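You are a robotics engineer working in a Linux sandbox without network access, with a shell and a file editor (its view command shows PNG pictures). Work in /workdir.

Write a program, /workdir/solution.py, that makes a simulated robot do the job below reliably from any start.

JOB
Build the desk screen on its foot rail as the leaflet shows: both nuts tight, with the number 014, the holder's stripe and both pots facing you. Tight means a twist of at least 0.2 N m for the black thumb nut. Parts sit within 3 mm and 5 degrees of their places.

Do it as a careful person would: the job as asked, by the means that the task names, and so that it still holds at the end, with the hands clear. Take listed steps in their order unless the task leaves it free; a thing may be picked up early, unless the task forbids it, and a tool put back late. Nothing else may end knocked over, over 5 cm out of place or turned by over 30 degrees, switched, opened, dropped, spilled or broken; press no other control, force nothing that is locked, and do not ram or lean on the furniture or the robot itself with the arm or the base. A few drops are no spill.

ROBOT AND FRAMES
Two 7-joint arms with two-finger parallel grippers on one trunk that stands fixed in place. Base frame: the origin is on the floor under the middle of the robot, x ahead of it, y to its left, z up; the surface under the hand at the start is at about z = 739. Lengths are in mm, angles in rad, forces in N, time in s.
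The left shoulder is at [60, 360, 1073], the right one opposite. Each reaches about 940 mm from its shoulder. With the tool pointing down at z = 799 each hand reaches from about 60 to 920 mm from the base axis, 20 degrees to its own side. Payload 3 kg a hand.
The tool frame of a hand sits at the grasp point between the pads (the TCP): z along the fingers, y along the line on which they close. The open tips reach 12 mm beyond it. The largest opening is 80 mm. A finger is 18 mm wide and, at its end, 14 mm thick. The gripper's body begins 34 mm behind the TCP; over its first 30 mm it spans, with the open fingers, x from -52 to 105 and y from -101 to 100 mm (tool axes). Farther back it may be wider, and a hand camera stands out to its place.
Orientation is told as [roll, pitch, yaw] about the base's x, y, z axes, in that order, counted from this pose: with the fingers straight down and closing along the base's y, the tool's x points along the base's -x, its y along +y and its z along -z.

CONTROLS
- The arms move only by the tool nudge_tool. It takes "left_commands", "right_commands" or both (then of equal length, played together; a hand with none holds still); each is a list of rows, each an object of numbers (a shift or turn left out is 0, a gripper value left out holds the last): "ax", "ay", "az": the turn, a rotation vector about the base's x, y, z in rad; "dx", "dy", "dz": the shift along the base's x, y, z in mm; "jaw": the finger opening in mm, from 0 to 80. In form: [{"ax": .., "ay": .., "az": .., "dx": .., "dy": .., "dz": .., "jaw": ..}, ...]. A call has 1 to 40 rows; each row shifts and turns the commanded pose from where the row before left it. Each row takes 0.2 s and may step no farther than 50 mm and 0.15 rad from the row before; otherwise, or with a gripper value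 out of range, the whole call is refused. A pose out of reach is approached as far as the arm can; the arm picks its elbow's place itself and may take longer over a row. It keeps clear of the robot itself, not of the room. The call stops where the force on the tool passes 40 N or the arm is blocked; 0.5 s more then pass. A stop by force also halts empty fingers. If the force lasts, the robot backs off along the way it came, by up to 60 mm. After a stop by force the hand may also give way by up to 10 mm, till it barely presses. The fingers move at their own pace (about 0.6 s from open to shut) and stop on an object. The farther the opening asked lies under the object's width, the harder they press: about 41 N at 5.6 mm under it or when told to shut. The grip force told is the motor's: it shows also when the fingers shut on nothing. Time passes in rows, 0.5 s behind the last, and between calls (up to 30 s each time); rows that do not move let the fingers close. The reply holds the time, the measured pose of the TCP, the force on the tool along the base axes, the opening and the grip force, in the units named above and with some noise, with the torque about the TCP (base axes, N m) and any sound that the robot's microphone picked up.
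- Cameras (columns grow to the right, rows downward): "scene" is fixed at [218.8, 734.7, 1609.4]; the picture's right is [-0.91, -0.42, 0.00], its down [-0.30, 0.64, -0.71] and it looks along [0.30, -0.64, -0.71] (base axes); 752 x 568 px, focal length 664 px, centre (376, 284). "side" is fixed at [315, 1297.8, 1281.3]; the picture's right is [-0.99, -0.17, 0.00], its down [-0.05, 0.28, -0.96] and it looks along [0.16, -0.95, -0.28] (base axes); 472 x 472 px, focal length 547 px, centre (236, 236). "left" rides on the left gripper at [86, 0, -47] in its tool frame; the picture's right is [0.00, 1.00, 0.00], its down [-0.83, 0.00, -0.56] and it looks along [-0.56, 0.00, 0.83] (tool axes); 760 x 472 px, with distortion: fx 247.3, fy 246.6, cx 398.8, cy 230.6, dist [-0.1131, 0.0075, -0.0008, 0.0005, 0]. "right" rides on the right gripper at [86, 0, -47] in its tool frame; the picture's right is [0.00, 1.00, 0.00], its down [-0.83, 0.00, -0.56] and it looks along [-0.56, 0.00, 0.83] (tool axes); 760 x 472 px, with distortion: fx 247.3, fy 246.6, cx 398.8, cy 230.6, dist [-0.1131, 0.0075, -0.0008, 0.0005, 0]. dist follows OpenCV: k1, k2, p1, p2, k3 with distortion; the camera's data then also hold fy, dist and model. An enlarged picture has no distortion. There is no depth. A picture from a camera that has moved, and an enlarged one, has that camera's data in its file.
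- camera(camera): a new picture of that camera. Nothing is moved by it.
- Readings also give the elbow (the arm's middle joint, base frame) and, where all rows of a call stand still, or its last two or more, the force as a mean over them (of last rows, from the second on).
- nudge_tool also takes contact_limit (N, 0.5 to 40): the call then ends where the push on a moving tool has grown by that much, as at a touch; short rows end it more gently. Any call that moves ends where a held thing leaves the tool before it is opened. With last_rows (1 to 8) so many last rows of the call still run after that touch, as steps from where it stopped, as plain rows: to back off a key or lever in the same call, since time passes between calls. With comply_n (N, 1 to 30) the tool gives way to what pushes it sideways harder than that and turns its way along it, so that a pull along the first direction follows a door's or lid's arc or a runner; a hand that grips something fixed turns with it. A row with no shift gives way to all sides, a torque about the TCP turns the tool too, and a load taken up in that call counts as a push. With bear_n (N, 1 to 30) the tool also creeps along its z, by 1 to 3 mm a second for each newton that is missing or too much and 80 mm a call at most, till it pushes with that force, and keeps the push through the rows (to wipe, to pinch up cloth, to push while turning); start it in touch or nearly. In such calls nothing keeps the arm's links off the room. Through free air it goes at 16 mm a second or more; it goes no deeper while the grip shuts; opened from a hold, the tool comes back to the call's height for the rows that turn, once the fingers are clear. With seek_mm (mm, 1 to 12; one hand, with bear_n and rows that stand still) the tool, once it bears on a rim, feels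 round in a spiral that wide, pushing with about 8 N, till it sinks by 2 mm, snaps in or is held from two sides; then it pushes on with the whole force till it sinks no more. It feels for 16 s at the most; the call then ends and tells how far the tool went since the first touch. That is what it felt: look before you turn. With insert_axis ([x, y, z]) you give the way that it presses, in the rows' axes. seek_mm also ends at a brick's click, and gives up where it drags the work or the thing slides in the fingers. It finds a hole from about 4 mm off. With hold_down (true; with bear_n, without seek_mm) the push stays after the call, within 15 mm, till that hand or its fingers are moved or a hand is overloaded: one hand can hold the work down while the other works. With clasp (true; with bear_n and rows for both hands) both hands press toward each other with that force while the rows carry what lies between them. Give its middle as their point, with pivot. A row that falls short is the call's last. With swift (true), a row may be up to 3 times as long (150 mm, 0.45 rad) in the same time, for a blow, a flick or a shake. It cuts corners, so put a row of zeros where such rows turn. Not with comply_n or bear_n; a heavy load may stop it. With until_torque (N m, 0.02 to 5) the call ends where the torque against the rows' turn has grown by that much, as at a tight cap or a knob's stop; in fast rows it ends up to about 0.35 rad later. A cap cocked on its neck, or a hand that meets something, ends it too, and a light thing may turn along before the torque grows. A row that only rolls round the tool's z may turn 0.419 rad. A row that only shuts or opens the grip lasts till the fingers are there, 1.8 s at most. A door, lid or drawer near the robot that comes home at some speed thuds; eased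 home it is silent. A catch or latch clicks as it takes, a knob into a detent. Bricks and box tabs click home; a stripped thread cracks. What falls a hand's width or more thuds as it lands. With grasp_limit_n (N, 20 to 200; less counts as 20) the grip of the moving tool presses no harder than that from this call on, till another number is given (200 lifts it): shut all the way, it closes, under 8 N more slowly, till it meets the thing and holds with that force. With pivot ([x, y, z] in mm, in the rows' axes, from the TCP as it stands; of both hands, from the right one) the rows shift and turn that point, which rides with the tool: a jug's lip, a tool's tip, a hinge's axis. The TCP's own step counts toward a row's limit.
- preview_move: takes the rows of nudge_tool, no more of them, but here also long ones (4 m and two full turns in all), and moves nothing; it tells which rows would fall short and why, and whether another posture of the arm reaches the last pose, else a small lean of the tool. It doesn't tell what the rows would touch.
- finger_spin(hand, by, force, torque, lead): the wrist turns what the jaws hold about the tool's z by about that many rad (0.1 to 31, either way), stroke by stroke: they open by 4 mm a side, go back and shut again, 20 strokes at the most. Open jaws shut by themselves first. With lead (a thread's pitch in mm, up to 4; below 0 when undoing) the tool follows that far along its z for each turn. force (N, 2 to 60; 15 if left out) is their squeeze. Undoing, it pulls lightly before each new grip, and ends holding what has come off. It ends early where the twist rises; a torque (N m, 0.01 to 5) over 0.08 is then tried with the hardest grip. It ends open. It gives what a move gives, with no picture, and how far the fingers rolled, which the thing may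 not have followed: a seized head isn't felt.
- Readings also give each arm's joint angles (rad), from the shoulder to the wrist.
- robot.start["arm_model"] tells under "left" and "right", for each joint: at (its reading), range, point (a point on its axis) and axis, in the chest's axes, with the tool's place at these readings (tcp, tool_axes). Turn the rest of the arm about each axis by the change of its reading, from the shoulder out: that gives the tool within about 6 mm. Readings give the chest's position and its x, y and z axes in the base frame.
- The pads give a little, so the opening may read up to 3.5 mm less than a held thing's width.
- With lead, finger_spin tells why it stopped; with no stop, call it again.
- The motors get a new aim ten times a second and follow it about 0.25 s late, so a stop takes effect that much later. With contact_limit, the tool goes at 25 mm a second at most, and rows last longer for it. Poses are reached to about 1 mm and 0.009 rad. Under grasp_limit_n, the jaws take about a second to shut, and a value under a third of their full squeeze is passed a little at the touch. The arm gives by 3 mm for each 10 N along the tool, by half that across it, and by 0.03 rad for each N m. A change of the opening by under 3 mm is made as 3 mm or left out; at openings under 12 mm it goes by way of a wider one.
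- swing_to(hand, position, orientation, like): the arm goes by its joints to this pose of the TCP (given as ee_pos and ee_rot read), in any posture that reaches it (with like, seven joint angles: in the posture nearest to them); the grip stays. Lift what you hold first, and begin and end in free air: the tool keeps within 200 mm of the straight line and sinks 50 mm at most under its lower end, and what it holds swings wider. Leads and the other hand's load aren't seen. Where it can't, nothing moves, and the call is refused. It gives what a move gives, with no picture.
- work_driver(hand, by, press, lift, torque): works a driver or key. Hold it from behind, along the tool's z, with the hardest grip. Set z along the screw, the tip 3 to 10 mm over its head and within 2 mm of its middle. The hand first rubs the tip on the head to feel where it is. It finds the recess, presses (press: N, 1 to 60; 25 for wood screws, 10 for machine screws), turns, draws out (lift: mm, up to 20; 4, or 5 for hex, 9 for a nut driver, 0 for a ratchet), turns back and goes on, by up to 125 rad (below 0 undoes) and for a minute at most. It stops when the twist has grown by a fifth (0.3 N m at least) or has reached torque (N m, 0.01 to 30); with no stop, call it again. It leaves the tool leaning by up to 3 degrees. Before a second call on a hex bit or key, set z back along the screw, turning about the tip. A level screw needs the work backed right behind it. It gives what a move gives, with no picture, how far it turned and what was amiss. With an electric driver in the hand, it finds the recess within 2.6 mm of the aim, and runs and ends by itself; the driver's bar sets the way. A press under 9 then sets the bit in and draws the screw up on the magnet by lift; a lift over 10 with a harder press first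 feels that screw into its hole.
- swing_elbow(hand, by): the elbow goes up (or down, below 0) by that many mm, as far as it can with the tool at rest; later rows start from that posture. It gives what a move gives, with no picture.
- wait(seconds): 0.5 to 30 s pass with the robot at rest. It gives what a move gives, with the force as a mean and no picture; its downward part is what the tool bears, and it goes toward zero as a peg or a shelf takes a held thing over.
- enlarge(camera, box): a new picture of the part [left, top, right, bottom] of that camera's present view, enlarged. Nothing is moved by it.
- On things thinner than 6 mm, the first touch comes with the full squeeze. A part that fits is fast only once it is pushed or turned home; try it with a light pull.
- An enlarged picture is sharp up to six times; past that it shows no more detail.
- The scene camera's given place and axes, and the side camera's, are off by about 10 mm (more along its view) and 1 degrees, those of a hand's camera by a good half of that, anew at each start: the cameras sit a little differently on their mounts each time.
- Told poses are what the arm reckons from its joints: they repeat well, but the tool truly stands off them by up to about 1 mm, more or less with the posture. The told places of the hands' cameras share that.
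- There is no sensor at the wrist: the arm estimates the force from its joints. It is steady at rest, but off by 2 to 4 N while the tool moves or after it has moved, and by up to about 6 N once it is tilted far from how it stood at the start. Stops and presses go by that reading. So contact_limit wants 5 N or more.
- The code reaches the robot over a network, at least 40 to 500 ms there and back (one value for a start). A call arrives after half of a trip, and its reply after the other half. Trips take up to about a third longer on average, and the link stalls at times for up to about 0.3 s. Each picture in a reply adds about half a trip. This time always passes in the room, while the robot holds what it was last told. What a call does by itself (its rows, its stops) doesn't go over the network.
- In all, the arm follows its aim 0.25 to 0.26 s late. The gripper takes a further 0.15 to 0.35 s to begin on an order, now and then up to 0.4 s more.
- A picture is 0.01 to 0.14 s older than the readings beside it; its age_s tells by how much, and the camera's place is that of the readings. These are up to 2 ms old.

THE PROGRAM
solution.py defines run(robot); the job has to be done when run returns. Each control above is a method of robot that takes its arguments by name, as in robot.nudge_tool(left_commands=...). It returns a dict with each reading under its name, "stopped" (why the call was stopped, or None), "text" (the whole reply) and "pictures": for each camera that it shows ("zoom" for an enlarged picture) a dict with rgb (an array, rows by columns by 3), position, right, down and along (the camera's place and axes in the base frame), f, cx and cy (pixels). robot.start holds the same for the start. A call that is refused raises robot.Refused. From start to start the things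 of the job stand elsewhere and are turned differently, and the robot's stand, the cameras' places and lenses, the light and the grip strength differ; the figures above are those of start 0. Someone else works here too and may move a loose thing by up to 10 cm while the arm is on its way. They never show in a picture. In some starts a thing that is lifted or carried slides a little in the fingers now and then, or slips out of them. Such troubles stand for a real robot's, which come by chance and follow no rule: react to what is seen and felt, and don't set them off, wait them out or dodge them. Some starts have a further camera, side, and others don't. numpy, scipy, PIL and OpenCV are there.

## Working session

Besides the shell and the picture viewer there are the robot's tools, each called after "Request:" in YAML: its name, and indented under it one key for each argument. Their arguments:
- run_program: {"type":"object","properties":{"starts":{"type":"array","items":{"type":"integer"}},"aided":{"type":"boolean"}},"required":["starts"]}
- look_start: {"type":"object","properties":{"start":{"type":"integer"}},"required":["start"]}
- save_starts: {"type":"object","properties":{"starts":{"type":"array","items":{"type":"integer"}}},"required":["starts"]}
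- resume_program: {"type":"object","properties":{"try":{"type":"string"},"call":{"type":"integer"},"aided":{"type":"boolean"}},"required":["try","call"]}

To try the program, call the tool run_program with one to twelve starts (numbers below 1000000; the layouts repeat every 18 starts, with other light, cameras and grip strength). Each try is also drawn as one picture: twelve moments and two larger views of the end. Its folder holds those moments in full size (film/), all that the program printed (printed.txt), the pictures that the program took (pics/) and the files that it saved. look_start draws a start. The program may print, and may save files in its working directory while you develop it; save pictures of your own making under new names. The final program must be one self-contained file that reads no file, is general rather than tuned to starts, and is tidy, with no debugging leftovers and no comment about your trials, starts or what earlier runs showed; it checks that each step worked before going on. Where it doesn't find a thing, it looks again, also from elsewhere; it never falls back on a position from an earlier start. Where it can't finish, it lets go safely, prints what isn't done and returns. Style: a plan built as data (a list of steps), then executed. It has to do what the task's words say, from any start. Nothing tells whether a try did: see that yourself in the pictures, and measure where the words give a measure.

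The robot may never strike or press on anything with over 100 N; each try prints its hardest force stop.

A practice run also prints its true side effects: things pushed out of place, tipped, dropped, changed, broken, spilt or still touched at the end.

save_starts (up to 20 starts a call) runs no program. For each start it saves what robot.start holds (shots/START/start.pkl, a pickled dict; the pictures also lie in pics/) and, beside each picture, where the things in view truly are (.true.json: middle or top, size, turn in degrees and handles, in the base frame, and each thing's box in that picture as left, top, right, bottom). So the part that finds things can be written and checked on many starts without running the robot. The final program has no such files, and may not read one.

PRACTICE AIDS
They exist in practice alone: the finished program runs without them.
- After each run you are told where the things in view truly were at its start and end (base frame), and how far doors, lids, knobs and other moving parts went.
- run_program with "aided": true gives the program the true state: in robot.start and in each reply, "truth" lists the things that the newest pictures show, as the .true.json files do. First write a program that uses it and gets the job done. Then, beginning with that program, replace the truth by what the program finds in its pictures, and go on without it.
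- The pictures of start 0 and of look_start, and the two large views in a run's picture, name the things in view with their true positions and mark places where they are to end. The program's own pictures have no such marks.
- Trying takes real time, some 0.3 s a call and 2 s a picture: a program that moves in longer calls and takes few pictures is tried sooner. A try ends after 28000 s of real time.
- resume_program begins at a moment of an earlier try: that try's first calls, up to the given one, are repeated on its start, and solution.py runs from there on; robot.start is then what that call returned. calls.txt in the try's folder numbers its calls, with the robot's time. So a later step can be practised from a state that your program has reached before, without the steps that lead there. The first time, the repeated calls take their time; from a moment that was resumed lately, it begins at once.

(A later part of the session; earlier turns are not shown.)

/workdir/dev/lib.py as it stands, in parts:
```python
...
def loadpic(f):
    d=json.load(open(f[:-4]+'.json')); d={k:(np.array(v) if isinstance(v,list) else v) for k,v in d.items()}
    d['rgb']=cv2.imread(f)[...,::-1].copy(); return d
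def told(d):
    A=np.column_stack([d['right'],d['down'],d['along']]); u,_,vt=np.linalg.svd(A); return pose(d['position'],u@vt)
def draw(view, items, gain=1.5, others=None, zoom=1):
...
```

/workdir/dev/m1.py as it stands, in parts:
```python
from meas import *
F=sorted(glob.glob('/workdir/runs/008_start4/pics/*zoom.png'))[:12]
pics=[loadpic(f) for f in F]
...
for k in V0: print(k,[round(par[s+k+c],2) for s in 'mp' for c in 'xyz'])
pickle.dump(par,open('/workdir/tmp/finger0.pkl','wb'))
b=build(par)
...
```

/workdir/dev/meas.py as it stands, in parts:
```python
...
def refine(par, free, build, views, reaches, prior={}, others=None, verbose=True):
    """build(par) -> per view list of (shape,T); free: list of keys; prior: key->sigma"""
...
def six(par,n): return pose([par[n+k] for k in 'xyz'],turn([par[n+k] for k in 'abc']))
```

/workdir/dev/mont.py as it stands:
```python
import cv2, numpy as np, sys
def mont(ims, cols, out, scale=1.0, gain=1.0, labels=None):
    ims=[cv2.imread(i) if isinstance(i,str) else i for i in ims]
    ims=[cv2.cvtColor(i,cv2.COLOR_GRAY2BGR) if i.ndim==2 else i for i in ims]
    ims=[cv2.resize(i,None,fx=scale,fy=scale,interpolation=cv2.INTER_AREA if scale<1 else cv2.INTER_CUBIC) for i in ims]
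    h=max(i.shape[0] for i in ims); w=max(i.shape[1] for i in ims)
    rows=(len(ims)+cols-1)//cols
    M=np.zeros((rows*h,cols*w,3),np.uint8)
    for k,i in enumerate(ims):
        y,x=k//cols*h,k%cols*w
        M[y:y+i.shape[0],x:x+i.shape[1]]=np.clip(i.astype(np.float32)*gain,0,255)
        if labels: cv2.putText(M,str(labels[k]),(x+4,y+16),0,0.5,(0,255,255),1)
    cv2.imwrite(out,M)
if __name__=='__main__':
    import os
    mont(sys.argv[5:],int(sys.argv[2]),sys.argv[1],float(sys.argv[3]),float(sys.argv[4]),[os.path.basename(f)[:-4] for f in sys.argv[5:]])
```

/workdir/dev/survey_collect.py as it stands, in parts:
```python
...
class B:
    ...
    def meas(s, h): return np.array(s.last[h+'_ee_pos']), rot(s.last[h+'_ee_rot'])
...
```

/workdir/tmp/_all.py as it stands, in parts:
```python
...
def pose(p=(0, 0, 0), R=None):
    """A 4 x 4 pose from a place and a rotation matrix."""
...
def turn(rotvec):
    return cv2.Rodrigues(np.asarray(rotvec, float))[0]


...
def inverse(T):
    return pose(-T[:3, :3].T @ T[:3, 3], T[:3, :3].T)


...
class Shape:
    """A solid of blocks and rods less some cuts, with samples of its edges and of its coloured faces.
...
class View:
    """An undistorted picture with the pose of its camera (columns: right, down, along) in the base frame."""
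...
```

View /workdir/tmp/a.png

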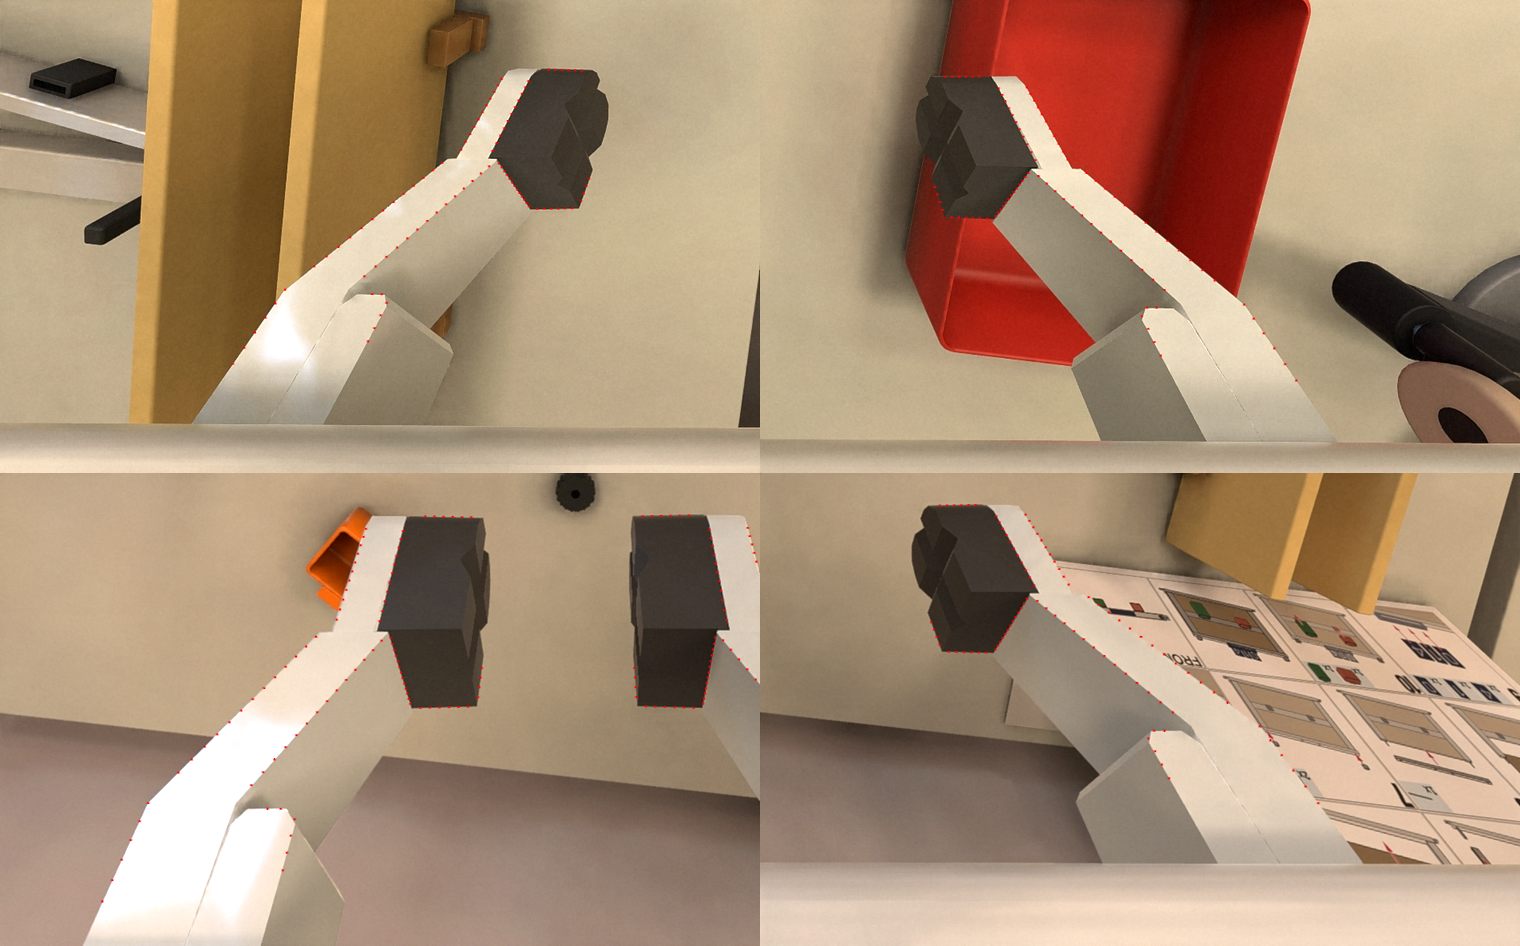

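```bash
cd /workdir/dev
cat > m2.py <<'EOF'
from meas import *
F=sorted(glob.glob('/workdir/runs/008_start4/pics/*zoom.png'))[12:]
pics=[loadpic(f) for f in F]
hand=['r']*22+['l']*11
a=0.597
MOUNT=pose([86,0,-47],np.column_stack([[0,1,0],[-np.cos(a),0,-np.sin(a)],[-np.sin(a),0,np.cos(a)]]))
fp=pickle.load(open('/workdir/tmp/finger0.pkl','rb'))
MT={'l':pose([85,0.1,-48.4],MOUNT[:3,:3]),'r':pose([85.6,0.3,-46.6],MOUNT[:3,:3])}
tools=[told(p)@inverse(MT[h]) for p,h in zip(pics,hand)]
views=[View(p,T@inverse(six(fp,h))@MOUNT) for p,h,T in zip(pics,hand,tools)]
def ring(x,y,z,r): return [(x+r*np.cos(t),y+r*np.sin(t),z) for t in np.linspace(0,2*np.pi,16,endpoint=False)]
D=dict(fL=220,fW=15,fH=15,sp=205,sx=5.5,sy=5.5,sH=45,fr=1,sr=1,tabL=238,tabW=11,tabH=2,
 pX=16,pY=12,pH=222,gX=9,gY=6.6,stR=3,stH=248,pr=1,
 aL=195.5,aT=6,aH=95,ar=1,
 kL=195.5,kT=6,kH=30,kr=1,kx=92,kw=13.5,ky=17,kz0=5,kz1=25,ksw=10.5,ks0=9,ks1=14,
 tL=223.5,tW=13,tH=14,tx=205,thr=3.5,tx2=33,thr2=3.5,
 nR=13.6,nH=16,nr=3,
 hL=66,hW=12,hH=21,hr=1.2,h0=-57,h1=-20,h2=-15,h3=12,h4=17,h5=58,hs=3.5,st0=7,st1=13,stL=56,
 cW=28,cD=21,cH=75,dH=38,cr=4,cr2=0.8,cw=2.5,kW=10,kY=31,kY0=28,cT=75,cT0=71,cB=55,dT=38,dT0=34,dB=18,
 w0=18,w1=13,w4=20,iH=52,iT=3,ir=0.6)
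from functools import lru_cache
def shapes(d):
    class d_: pass
    o=d_(); o.__dict__.update(d); d=o
    def pot(H,T,T0,B,col):
        return dict(blocks=[((-d.cW,-d.cD,0),(d.cW,d.cD,H),(d.cr2,d.cr2,d.cr),col),((-d.kW,d.cD,T0),(d.kW,d.kY,T),0,col),((-d.kW,d.kY0,B),(d.kW,d.kY,T0),0,col)],
          cuts=[((-d.cW+d.cw,-d.cD+d.cw,3),(d.cW-d.cw,d.cD-d.cw,H))])
    return dict(
     foot=dict(blocks=[((-d.fL,-d.fW,0),(d.fL,d.fW,d.fH),d.fr,GREY)]+[((s*d.sp-d.sx,-d.sy,d.fH),(s*d.sp+d.sx,d.sy,d.sH),d.sr,BLACK) for s in (-1,1)]+[((s*d.fL,-d.tabW,0),(s*d.tabL,d.tabW,d.tabH),0,GREY) for s in (-1,1)]),
     post=dict(blocks=[((-d.pX,-d.pY,0),(d.pX,d.pY,d.pH),d.pr,GREY)],cuts=[((s*d.gX,-d.gY,0),(s*d.pX,d.gY,d.pH)) for s in (-1,1)],rods=[(0,0,d.pH,d.stH,d.stR,GREY)]),
     panel=dict(blocks=[((-d.aL,-d.aT,0),(d.aL,d.aT,d.aH),d.ar,WOOD)]),
     pocket=dict(blocks=[((-d.kL,-d.kT,0),(d.kL,d.kT,d.kH),d.kr,GREY)]+[((s*d.kx-d.kw,-d.ky,d.kz0),(s*d.kx+d.kw,-d.kT,d.kz1),0.5,BLACK) for s in (-1,1)],cuts=[((s*d.kx-d.ksw,-d.ks1,d.kz0+2),(s*d.kx+d.ksw,-d.ks0,d.kz1)) for s in (-1,1)]),
     top=dict(blocks=[((-d.tL,-d.tW,0),(d.tL,d.tW,d.tH),0,GREY)],marks=[(ring(s*x,0,d.tH,r),Z,BLACK) for s in (-1,1) for x,r in ((d.tx,d.thr),(d.tx2,d.thr2))]),
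     nut=dict(blocks=[],rods=[(0,0,0,d.nH,d.nR,BLACK)],marks=[(ring(0,0,d.nH,d.nr),Z,BLACK)]),
     holder=dict(blocks=[((-d.hL,-d.hW,0),(d.hL,d.hW,d.hH),d.hr,BLUE)],cuts=[((x0,-d.hs,6),(x1,d.hs,d.hH)) for x0,x1 in ((d.h0,d.h1),(d.h2,d.h3),(d.h4,d.h5))],marks=[([(-d.stL,-d.hW,d.st0),(d.stL,-d.hW,d.st0),(d.stL,-d.hW,d.st1),(-d.stL,-d.hW,d.st1)],-Y,WHITE)]),
     cup=pot(d.cH,d.cT,d.cT0,d.cB,GREEN),caddy=pot(d.dH,d.dT,d.dT0,d.dB,ORANGE),
     **{n:dict(blocks=[((-w,-d.iT,0),(w,d.iT,d.iH),d.ir,BLUE)]) for n,w in (('t0',d.w0),('t1',d.w1),('t4',d.w4))})
_c={}
def mk(spec):
    k=repr(spec)
    if k not in _c: _c[k]=Shape(**spec)
    return _c[k]
zt=746
def at(x,y,z,yaw,dy=0): return pose([x,y,z],turn([0,0,np.radians(yaw)]))@pose([0,dy,0])
OBJ=dict(foot=('foot',at(577,-43,zt,-96)),post=('post',at(587,-538,zt,-87)),post2=('post',at(442,-432,zt,161)),panel=('panel',at(600,225,754,-10)),panel2=('panel',at(612,294,754,-10)),pocket=('pocket',at(515,-35,zt,-107,5.5)),top=('top',at(397,-99,zt,-97)),
 nut=('nut',at(735,-252,zt,0)),holder=('holder',at(325,-150,757,-99)),cup=('cup',at(316,-464,zt,-46,-5)),caddy=('caddy',at(785,-410,zt,-131,-5)),t0=('t0',at(357,83,750,-104)),t1=('t1',at(342,25,750,-104)),t4=('t4',at(372,147,750,-104)))
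par={k:float(v) for k,v in D.items()}
for n in list(OBJ)+['l','r']:
    for c in 'xyzabc': par[n+'_'+c]=0.
def build(par):
    S=shapes(par); out=[]
    items={n:(mk(S[s]),T@six(par,n+'_')) for n,(s,T) in OBJ.items()}
    for v,h,T,use in zip(views,hand,tools,USE):
        E=T@six(par,h+'_')@inverse(T)
        out.append([(items[n][0],E@items[n][1]) for n in use])
    return out
USE=[['post']]*3+[['foot']]*3+[['nut']]*2+[['caddy']]*3+[['pocket']]*3+[['holder','top']]*3+[['top']]*2+[['cup']]*3+[['foot','pocket']]*3+[['t0','t1','t4','top']]*3+[['top']]*2+[['panel','panel2']]*2+[['foot','pocket','top']]
hand=['r']*22+['l']*11
if __name__=='__main__':
    print(len(views),len(USE))
EOF
python3 - <<'EOF'
import re
s=open('m2.py').read()
s=s.replace("hand=['r']*22+['l']*11","hand=['r']*22+['l']*11")
open('m2.py','w').write(s)
EOF
cat > m2a.py <<'EOF'
from m2 import *
b=build(par)
mont([draw(v,i,1.6) for v,i in zip(views,b)],6,'/workdir/tmp/a.png',0.4,labels=range(40))
EOF
time python3 m2a.py
```

```text
real	0m1.540s
user	0m1.352s
sys	0m0.315s
```

View /workdir/tmp/a.png

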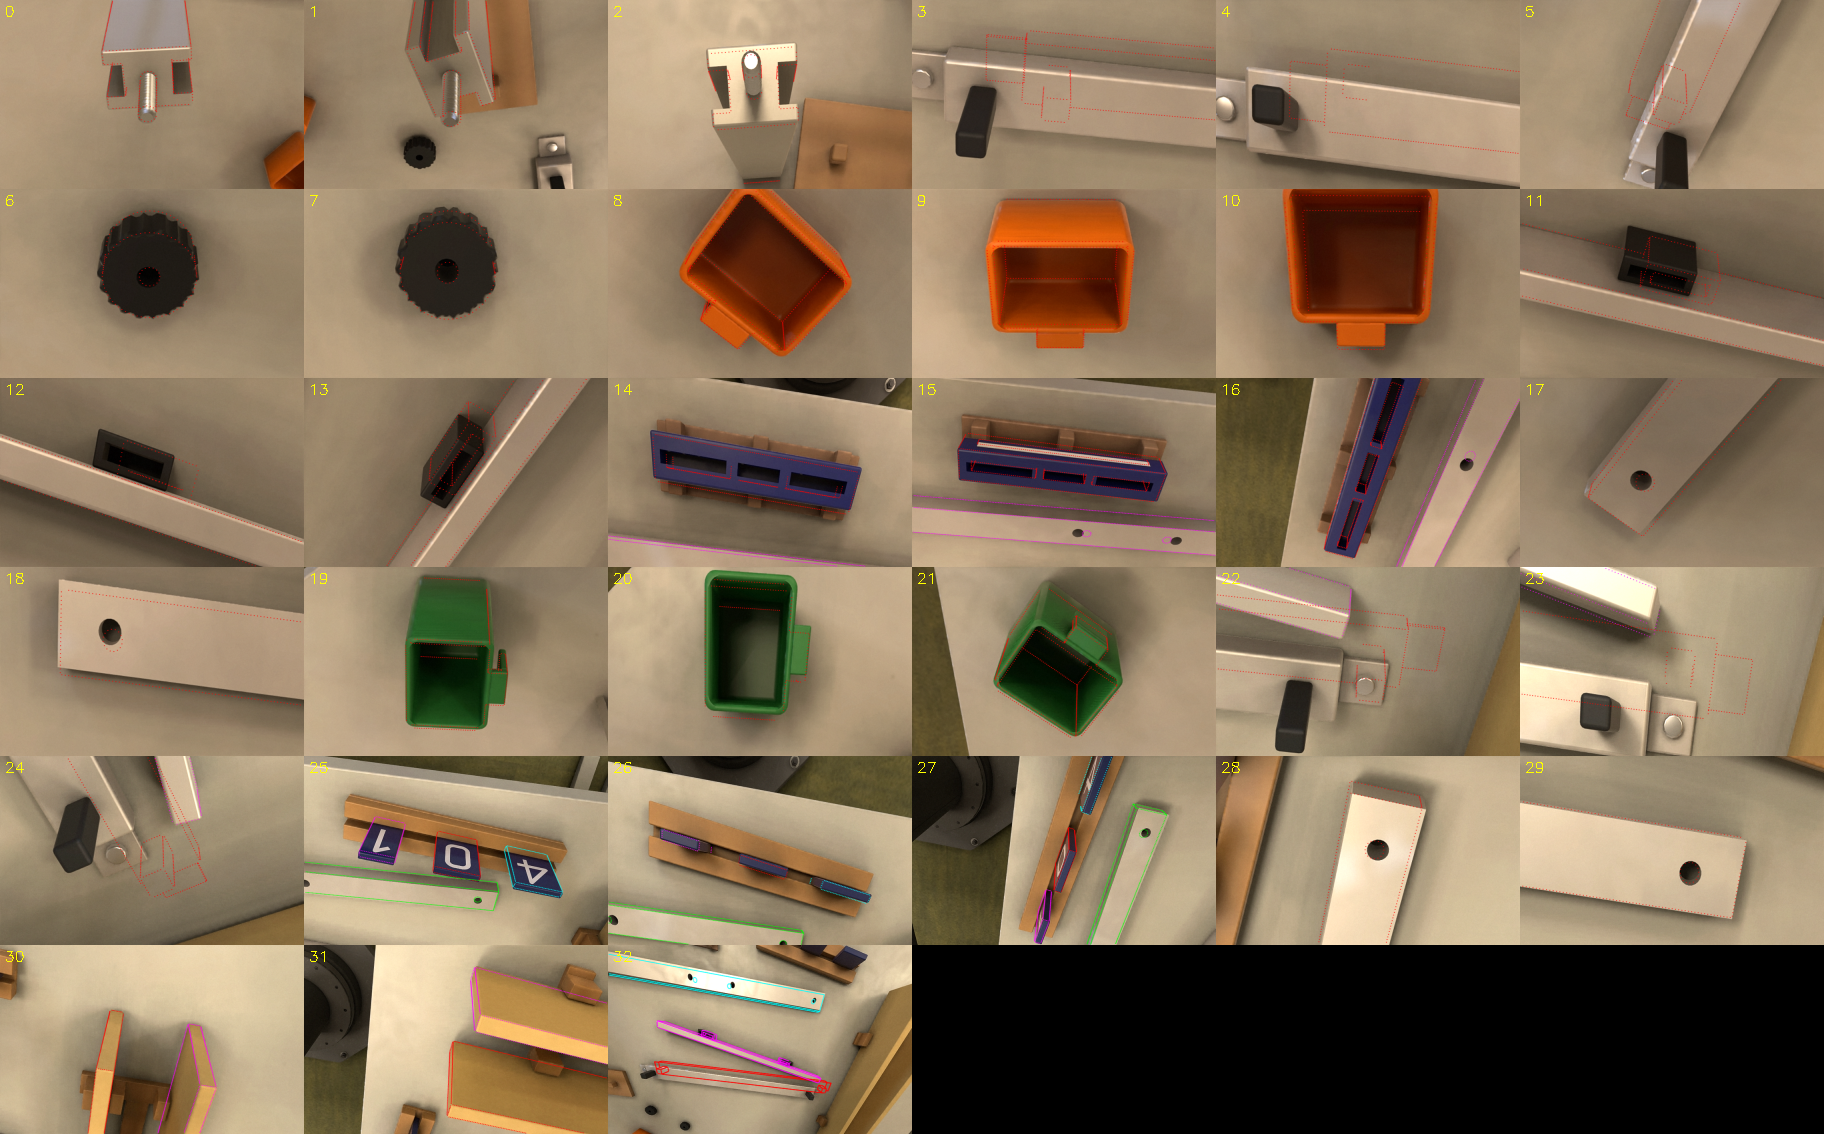

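```bash
cd /workdir; ls dev dev/src runs tmp; wc -l dev/src/*.py dev/*.py
```

```text
dev:
base0.py
lib.py
m1.py
m2.py
m2a.py
meas.py
mont.py
src
survey_collect.py

dev/src:
00_head.py
10_geometry.py
20_shape.py
30_fit.py

runs:
002_start6
004_start6
005_start4
006_start4
007_start0
007_start1
007_start2
007_start3
008_start4

tmp:
_all.py
a.png
b.png
finger0.pkl
sc0.png
sc1.png
sc2.png
    8 dev/src/00_head.py
  135 dev/src/10_geometry.py
  109 dev/src/20_shape.py
  115 dev/src/30_fit.py
   46 dev/base0.py
   22 dev/lib.py
   36 dev/m1.py
   60 dev/m2.py
    3 dev/m2a.py
   44 dev/meas.py
   16 dev/mont.py
   69 dev/survey_collect.py
  663 total
```

```bash
cd /workdir; cat dev/src/*.py
```

```text
"""Builds the desk screen on its foot rail as the leaflet shows."""
import itertools
from dataclasses import dataclass, field

import cv2
import numpy as np
from scipy import ndimage
from scipy.spatial.transform import Rotation
# ---------------------------------------------------------------- poses and boxes

X, Y, Z = np.eye(3)


def unit(v):
    v = np.asarray(v, float)
    return v / (np.linalg.norm(v, axis=-1, keepdims=True) + 1e-12)


def pose(p=(0, 0, 0), R=None):
    """A 4 x 4 pose from a place and a rotation matrix."""
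    T = np.eye(4)
    T[:3, 3] = p
    if R is not None:
        T[:3, :3] = R
    return T


def turn(rotvec):
    return cv2.Rodrigues(np.asarray(rotvec, float))[0]


def rotvec(R):
    return Rotation.from_matrix(R).as_rotvec()


def inverse(T):
    return pose(-T[:3, :3].T @ T[:3, 3], T[:3, :3].T)


def apply(T, points):
    return np.asarray(points, float) @ T[:3, :3].T + T[:3, 3]


def shifted(T, step):
    """The pose moved by a step in base axes."""
    return pose(step) @ T


def twisted(T, about, by):
    """The pose turned by a rotation vector (base axes) round a point."""
    return pose(about, turn(by)) @ pose(-np.asarray(about, float)) @ T


def frame(z, y):
    """The rotation with that z axis and its y axis as near as can be to y."""
    z = unit(z)
    x = unit(np.cross(y, z))
    return np.column_stack([x, np.cross(z, x), z])


def between(A, B, share):
    w = rotvec(B[:3, :3] @ A[:3, :3].T)
    return pose(A[:3, 3] + share * (B[:3, 3] - A[:3, 3]), turn(share * w) @ A[:3, :3])


def apart(A, B):
    """Distance and angle between two poses."""
    cosine = (np.trace(A[:3, :3].T @ B[:3, :3]) - 1) / 2
    return np.linalg.norm(A[:3, 3] - B[:3, 3]), np.arccos(np.clip(cosine, -1, 1))


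class Boxes:
    """Oriented boxes: middles (n, 3), axes as columns (n, 3, 3) and half sizes (n, 3)."""

    def __init__(self, middle=(), axes=(), half=()):
        self.middle = np.reshape(middle, (-1, 3)).astype(float)
        self.axes = np.reshape(axes, (-1, 3, 3)).astype(float)
        self.half = np.reshape(half, (-1, 3)).astype(float)

    @staticmethod
    def spanning(corners):
        """Upright boxes from pairs of opposite corners."""
        corners = np.reshape(corners, (-1, 2, 3))
        return Boxes(corners.mean(1), [np.eye(3)] * len(corners), np.ptp(corners, axis=1) / 2)

    @staticmethod
    def join(many):
        many = list(many) + [Boxes()]
        return Boxes(*(np.concatenate([getattr(b, key) for b in many]) for key in ("middle", "axes", "half")))

    def __len__(self):
        return len(self.middle)

    def __getitem__(self, which):
        return Boxes(self.middle[which], self.axes[which], self.half[which])

    def at(self, T):
        return Boxes(apply(T, self.middle), T[:3, :3] @ self.axes, self.half)

    def grown(self, by):
        return Boxes(self.middle, self.axes, np.maximum(self.half + by, 0.01))

    def corners(self):
        signs = np.array(list(itertools.product((-1, 1), repeat=3)))
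        return self.middle[:, None] + np.einsum("bij,bkj->bki", self.axes, signs * self.half[:, None])

    def contain(self, points):
        """For each point and box, whether the point is inside."""
        local = np.einsum("pbi,bij->pbj", points[:, None] - self.middle, self.axes)
        return (np.abs(local) <= self.half).all(-1)

    def crossing(self, eye, points):
        """Where the rays from the eye (0) to the points (1) enter and leave each box."""
        start = np.einsum("bi,bij->bj", eye - self.middle, self.axes)
        way = np.einsum("pi,bij->pbj", points - eye, self.axes) + 1e-9
        a, b = (-self.half - start) / way, (self.half - start) / way
        return np.minimum(a, b).max(-1), np.maximum(a, b).min(-1)

    def hide(self, eye, points):
        """Which points are hidden from the eye."""
        if not len(self) or not len(points):
            return np.zeros(len(points), bool)
        enter, leave = self.crossing(eye, points)
        return ((enter < leave) & (enter < 1) & (leave > 0)).any(1)

    def gaps(self, other, far=60.0):
        """For each box the gap to the nearest of the other boxes, by separating axes (at most far)."""
        result = np.full(len(self), far)
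        if not len(self) or not len(other):
            return result
        offset = self.middle[:, None] - other.middle
        outside = np.abs(np.einsum("abi,bij->abj", offset, other.axes)) - other.half
        rough = np.linalg.norm(np.maximum(outside, 0), axis=-1) - np.linalg.norm(self.half, axis=1)[:, None]
        i, j = np.nonzero(rough < far)
        A, B = self.axes[i].transpose(0, 2, 1), other.axes[j].transpose(0, 2, 1)
        mixed = np.cross(A[:, :, None], B[:, None]).reshape(-1, 9, 3)
        tests = unit(np.concatenate([A, B, mixed], 1))
        gap = np.abs(tests @ offset[i, j][:, :, None])[..., 0]
        gap -= (np.abs(tests @ self.axes[i]) * self.half[i][:, None]).sum(-1)
        gap -= (np.abs(tests @ other.axes[j]) * other.half[j][:, None]).sum(-1)
        gap[np.linalg.norm(tests, axis=-1) < 0.5] = -1e9
        np.minimum.at(result, i, gap.max(1, initial=-1e9))
        return result
# ---------------------------------------------------------------- shapes

COLOURS = GREY, BLACK, BLUE, GREEN, ORANGE, WOOD, WHITE = range(7)


class Shape:
    """A solid of blocks and rods less some cuts, with samples of its edges and of its coloured faces.

    An edge sample is a row: point, direction, the normals of its two faces, the radius of its rounding.
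    A face sample is a row: point, normal, colour, the weight it has in a match.
    """

    STEP = 1.25

    def __init__(self, blocks, cuts=(), rods=(), marks=()):
        """blocks: (corner, corner, rounding, colour); cuts: (corner, corner); rods along z: (x, y, z0, z1,
        radius, colour); marks on a face: (outline, normal, colour)."""
        spans = [b[:2] for b in blocks] + [((x - r, y - r, z0), (x + r, y + r, z1)) for x, y, z0, z1, r, _ in rods]
        self.boxes = Boxes.spanning(spans)
        self.cuts = Boxes.spanning(cuts)
        self.opaque = self.boxes.grown(-0.5)
        self.opaque.half[len(blocks):, :2] *= 0.72
        self.hull = Boxes.spanning([self.boxes.corners().min((0, 1)), self.boxes.corners().max((0, 1))])
        self.middle = self.boxes.middle[0]
        edges = [self._box_edges(box, b[2]) for box, b in zip(self.boxes, blocks)]
        edges += [self._box_edges(box, 0.0) for box in self.cuts]
        edges += [self._rod_edges(*rod[:5]) for rod in rods]
        edges += [self.line(a, b, n, n) for outline, n, _ in marks for a, b in zip(outline, np.roll(outline, 1, 0))]
        self.edges = np.concatenate(edges)
        colours = [b[3] for b in blocks] + [rod[5] for rod in rods]
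        faces = [self._box_faces(box, colour, marks) for box, colour in zip(self.opaque.grown(0.5), colours)]
        faces += [[np.r_[np.mean(outline, 0), normal, colour, 4]] for outline, normal, colour in marks]
        self.faces = np.concatenate(faces)

    @classmethod
    def line(cls, a, b, n1, n2, radius=0.0, trim=0.0):
        a, b = np.asarray(a, float), np.asarray(b, float)
        length = np.linalg.norm(b - a)
        count = max(1, round((length - 2 * trim) / cls.STEP))
        share = (trim + (np.arange(count) + 0.5) / count * (length - 2 * trim)) / length
        return np.c_[a + share[:, None] * (b - a), np.tile(np.r_[unit(b - a), n1, n2, radius], (count, 1))]

    def filled(self, points):
        return self.boxes.contain(points).any(1) & ~self.cuts.contain(points).any(1)

    def _box_edges(self, box, rounding):
        """The stretches of a box's edges that are edges of the whole solid."""
        middle, half, rows = box.middle[0], box.half[0], []
        radii = np.broadcast_to(rounding, 3)
        for k, a, b in itertools.product(range(3), (-1, 1), (-1, 1)):
            along, u, v = np.roll(np.eye(3), -k, 0)
            at = middle + (a * u + b * v) * half
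            samples = self.line(at - along * half, at + along * half, a * u, b * v, radii[k], radii.max())
            ways = np.array([u + v, u - v, -u + v, -u - v])
            full = np.array([self.filled(samples[:, :3] + 0.2 * way) for way in ways]).T
            convex, concave = full.sum(1) == 1, full.sum(1) == 3
            out = np.where(convex[:, None], -ways[full.argmax(1)], ways[full.argmin(1)])
            samples[:, 6:9], samples[:, 9:12] = out * u, out * v
            samples[concave, 12] = 0
            rows.append(samples[convex | concave])
        return np.concatenate(rows)

    def _rod_edges(self, x, y, z0, z1, radius):
        rows = [self.line((x + a * radius, y + b * radius, z0), (x + a * radius, y + b * radius, z1),
                          a * X, b * Y, -radius, 1.0) for a in (-1, 1) for b in (-1, 1)]
        angles = np.linspace(0, 2 * np.pi, max(16, round(2 * np.pi * radius / self.STEP)), endpoint=False)
        for z, end in ((z0, -Z), (z1, Z)):
            for out in np.c_[np.cos(angles), np.sin(angles), 0 * angles]:
                rows.append([np.r_[(x, y, z) + radius * out, np.cross(Z, out), out, end, 0.0]])
        return np.concatenate(rows)

    def _box_faces(self, box, colour, marks):
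        middle, half, rows = box.middle[0], box.half[0], []
        counts = np.clip(np.round(half / 7), 1, 14).astype(int)
        for k, side in itertools.product(range(3), (-1, 1)):
            grid = [[side] if i == k else ((np.arange(n) + 0.5) / n * 2 - 1) for i, n in enumerate(counts)]
            points = middle + np.array(list(itertools.product(*grid))) * half
            normal = side * np.eye(3)[k]
            bare = ~self.cuts.grown(1.5).contain(points).any(1) & ~self.filled(points + 2 * half.min() * normal)
            for outline, _, _ in marks:
                bare &= ~Boxes.spanning([np.min(outline, 0), np.max(outline, 0)]).grown(1.5).contain(points)[:, 0]
            rows += [np.r_[p, normal, colour, 1 if colour != BLACK else 2] for p in points[bare]]
        return np.reshape(rows, (-1, 8))

    def hides(self, eye, points):
        """Which points (in the shape's frame) it hides from the eye; its cuts let the sight through."""
        enter, leave = self.opaque.crossing(eye, points)
        leave = np.minimum(leave, 1)
        blocked = (enter < leave) & (leave > 0)
        if len(self.cuts):
            opens, closes = self.cuts.grown(0.6).crossing(eye, points)
            blocked &= ~((opens[:, None] <= enter[..., None]) & (closes[:, None] >= leave[..., None])).any(-1)
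        return blocked.any(1)

    def outline(self, eye, edges):
        """Where the edge samples show from the eye, how blurred they are, and which of them can be seen."""
        point, along, n1, n2, radius = edges[:, :3], edges[:, 3:6], edges[:, 6:9], edges[:, 9:12], edges[:, 12:]
        round_rod, radius = radius[:, 0] < 0, np.abs(radius)
        axis = point - radius * (n1 + n2)
        sight = unit(eye - axis)
        f1, f2 = (sight * n1).sum(1), (sight * n2).sum(1)
        rim = (f1 > 0) != (f2 > 0)
        out = unit(np.cross(along, sight))
        out *= np.sign((out * (n1 + n2)).sum(1))[:, None]
        shown = axis + radius * np.where(rim[:, None], out, unit(n1 + n2))
        seen = (rim | ((f1 > 0.1) & (f2 > 0.1) & ~round_rod)) & (np.abs((sight * along).sum(1)) < 0.97)
        seen &= rim | (radius[:, 0] < 2)
        seen[seen] = ~self.hides(eye, shown[seen])
        return shown, np.where(rim, 0.0, 0.6 * radius[:, 0]), seen
# ---------------------------------------------------------------- pictures and edge fitting

class View:
    """An undistorted picture with the pose of its camera (columns: right, down, along) in the base frame."""

    def __init__(self, picture, camera, tool=None, screens=None):
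        self.rgb = np.ascontiguousarray(picture["rgb"])
        self.smooth = cv2.GaussianBlur(self.rgb.astype(np.float32), (0, 0), 0.8)
        self.f, self.centre = picture["f"], np.array([picture["cx"], picture["cy"]]) - 0.5
        self.size = np.array(self.rgb.shape[1::-1])
        self.camera, self.eye, self.tool = camera, camera[:3, 3], tool
        self.screens = screens or Boxes()

    def project(self, points):
        """Pixels and depths of points in the base frame."""
        local = (points - self.eye) @ self.camera[:3, :3]
        depth = local[..., 2]
        return self.f * local[..., :2] / np.maximum(depth, 1)[..., None] + self.centre, depth

    def rays(self, pixels):
        local = (pixels - self.centre) / self.f
        return unit(np.concatenate([local, np.ones_like(local[..., :1])], -1) @ self.camera[:3, :3].T)

    def shows(self, pixels, depth, margin=2):
        return (depth > 20) & ((pixels > margin) & (pixels < self.size - 1 - margin)).all(-1)


class EdgeSearch:
    """The steps in a picture that lie across a shape's edges, out to some reach (mm) on both sides."""

    SPAN = 12

    def __init__(self, shape, T, view, reach, others):
        eye = apply(inverse(T), view.eye)
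        pixels, depth = view.project(apply(T, shape.edges[:, :3]))
        inside = np.nonzero(view.shows(pixels, depth))[0]
        stride = max(1, round(3 * np.median(depth[inside]) / view.f), len(inside) // 900) if len(inside) else 1
        edges = shape.edges[inside[::stride]]
        points, blur, seen = shape.outline(eye, edges)
        points = apply(T, points)
        seen[seen] = ~Boxes.join([others, view.screens]).hide(view.eye, points[seen])
        self.points, self.blur, self.rows = points[seen], blur[seen], inside[::stride][seen]
        along = edges[seen, 3:6] @ T[:3, :3].T
        self.across = unit(np.cross(along, self.points - view.eye))
        pixels, _ = view.project(self.points)
        tangent = unit(view.project(self.points + 0.1 * along)[0] - pixels)
        normal = tangent[:, ::-1] * (1, -1)
        gain = ((view.project(self.points + 0.1 * self.across)[0] - pixels) * normal).sum(1) / 0.1
        self.pixel = 1 / np.abs(gain)
        self.offset = self.strength = np.zeros((0, 1))
        if len(pixels):
            self._find_steps(view, pixels, tangent, normal * np.sign(gain)[:, None], reach)

    def _find_steps(self, view, pixels, tangent, normal, reach):
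        pitch = np.maximum(0.7, reach / self.pixel / (self.SPAN - 2))[:, None]
        places = np.arange(-self.SPAN, self.SPAN + 1) * pitch
        grid = pixels[:, None] + places[..., None] * normal[:, None]
        profile = sum(cv2.remap(view.smooth, (grid + k * tangent[:, None]).astype(np.float32), None,
                                cv2.INTER_LINEAR, borderMode=cv2.BORDER_REPLICATE) for k in (-2.4, -0.8, 0.8, 2.4)) / 4
        light = (profile[:, 2:] + profile[:, :-2]).mean(-1) / 2
        step = np.linalg.norm(profile[:, 2:] - profile[:, :-2], axis=-1) / (light + 25)
        before, here, after = step[:, :-2], step[:, 1:-1], step[:, 2:]
        peak = (here >= before) & (here > after)
        fine = np.where(peak, 0.5 * (after - before) / (2 * here - before - after + 1e-9), 0)
        self.offset = (places[:, 2:-2] + fine * pitch) * self.pixel[:, None]
        self.strength = np.where(peak, here ** 2 / (here ** 2 + 0.045 ** 2) * (0.6 + 0.4 * np.minimum(here / 0.3, 1)), 0)


def edge_targets(search, moved, spread):
    """For samples moved by that much: how far they should go on, how surely, and how well they match."""
    variance = spread ** 2 + search.blur ** 2 + (0.6 * search.pixel) ** 2
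    miss = search.offset - moved[:, None]
    like = search.strength * np.exp(-0.5 * miss ** 2 / variance[:, None])
    match = like.sum(1)
    return (like * miss).sum(1) / (match + 1e-9), match / (match + 0.12) / variance, np.minimum(match, 1)


@dataclass
class Fit:
    pose: np.ndarray
    support: float = 0.0      # the share of the edges in sight that the pictures show
    samples: int = 0
    doubt: np.ndarray = None  # covariance of the shift and the turn, in the shape's own axes


def fit_pose(shape, T, views, reach, leeway=None, others=None, start=None):
    """Lays a shape's edges on those in the pictures, from the pose start (or T) on.

    leeway: how far it may shift (mm) and turn (rad) from T along and about its own axes.
    """
    leeway = np.array([30, 30, 30, 0.3, 0.3, 0.3] if leeway is None else leeway, float)
    stiffness = np.diag(1 / leeway ** 2)
    now, others = (T if start is None else start), others or Boxes()
    for last in (False, False, False, True):
        searches = [EdgeSearch(shape, now, view, reach, others) for view in views]
        searches = [s for s in searches if len(s.points)]
        if not searches:
            return Fit(now, doubt=np.diag(leeway ** 2))
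        found = searches[0]
        for key in ("points", "across", "blur", "pixel", "offset", "strength"):
            setattr(found, key, np.concatenate([getattr(s, key) for s in searches]))
        across = found.across @ now[:3, :3]
        slope = np.c_[across, np.cross(apply(inverse(now), found.points) - shape.middle, across)]
        gone = inverse(T) @ now
        gone = np.r_[apply(gone, shape.middle) - shape.middle, rotvec(gone[:3, :3])]
        change = np.zeros(6)
        for spread in np.geomspace(reach / 2, max(0.15, reach / 6), 10):
            miss, weight, match = edge_targets(found, slope @ change, spread)
            normal = (slope.T * weight) @ slope / 8 + stiffness
            change += np.linalg.solve(normal, slope.T @ (weight * miss) / 8 - stiffness @ (gone + change))
        now = now @ pose(shape.middle + change[:3], turn(change[3:])) @ pose(-shape.middle)
        if not last:
            reach = max(0.9, reach / 2.2, min(reach, np.abs(slope @ change).max()))
    match = edge_targets(found, slope @ change, 0.3)[2]
    return Fit(now, float(match.mean()), len(match), np.linalg.inv(normal))
```

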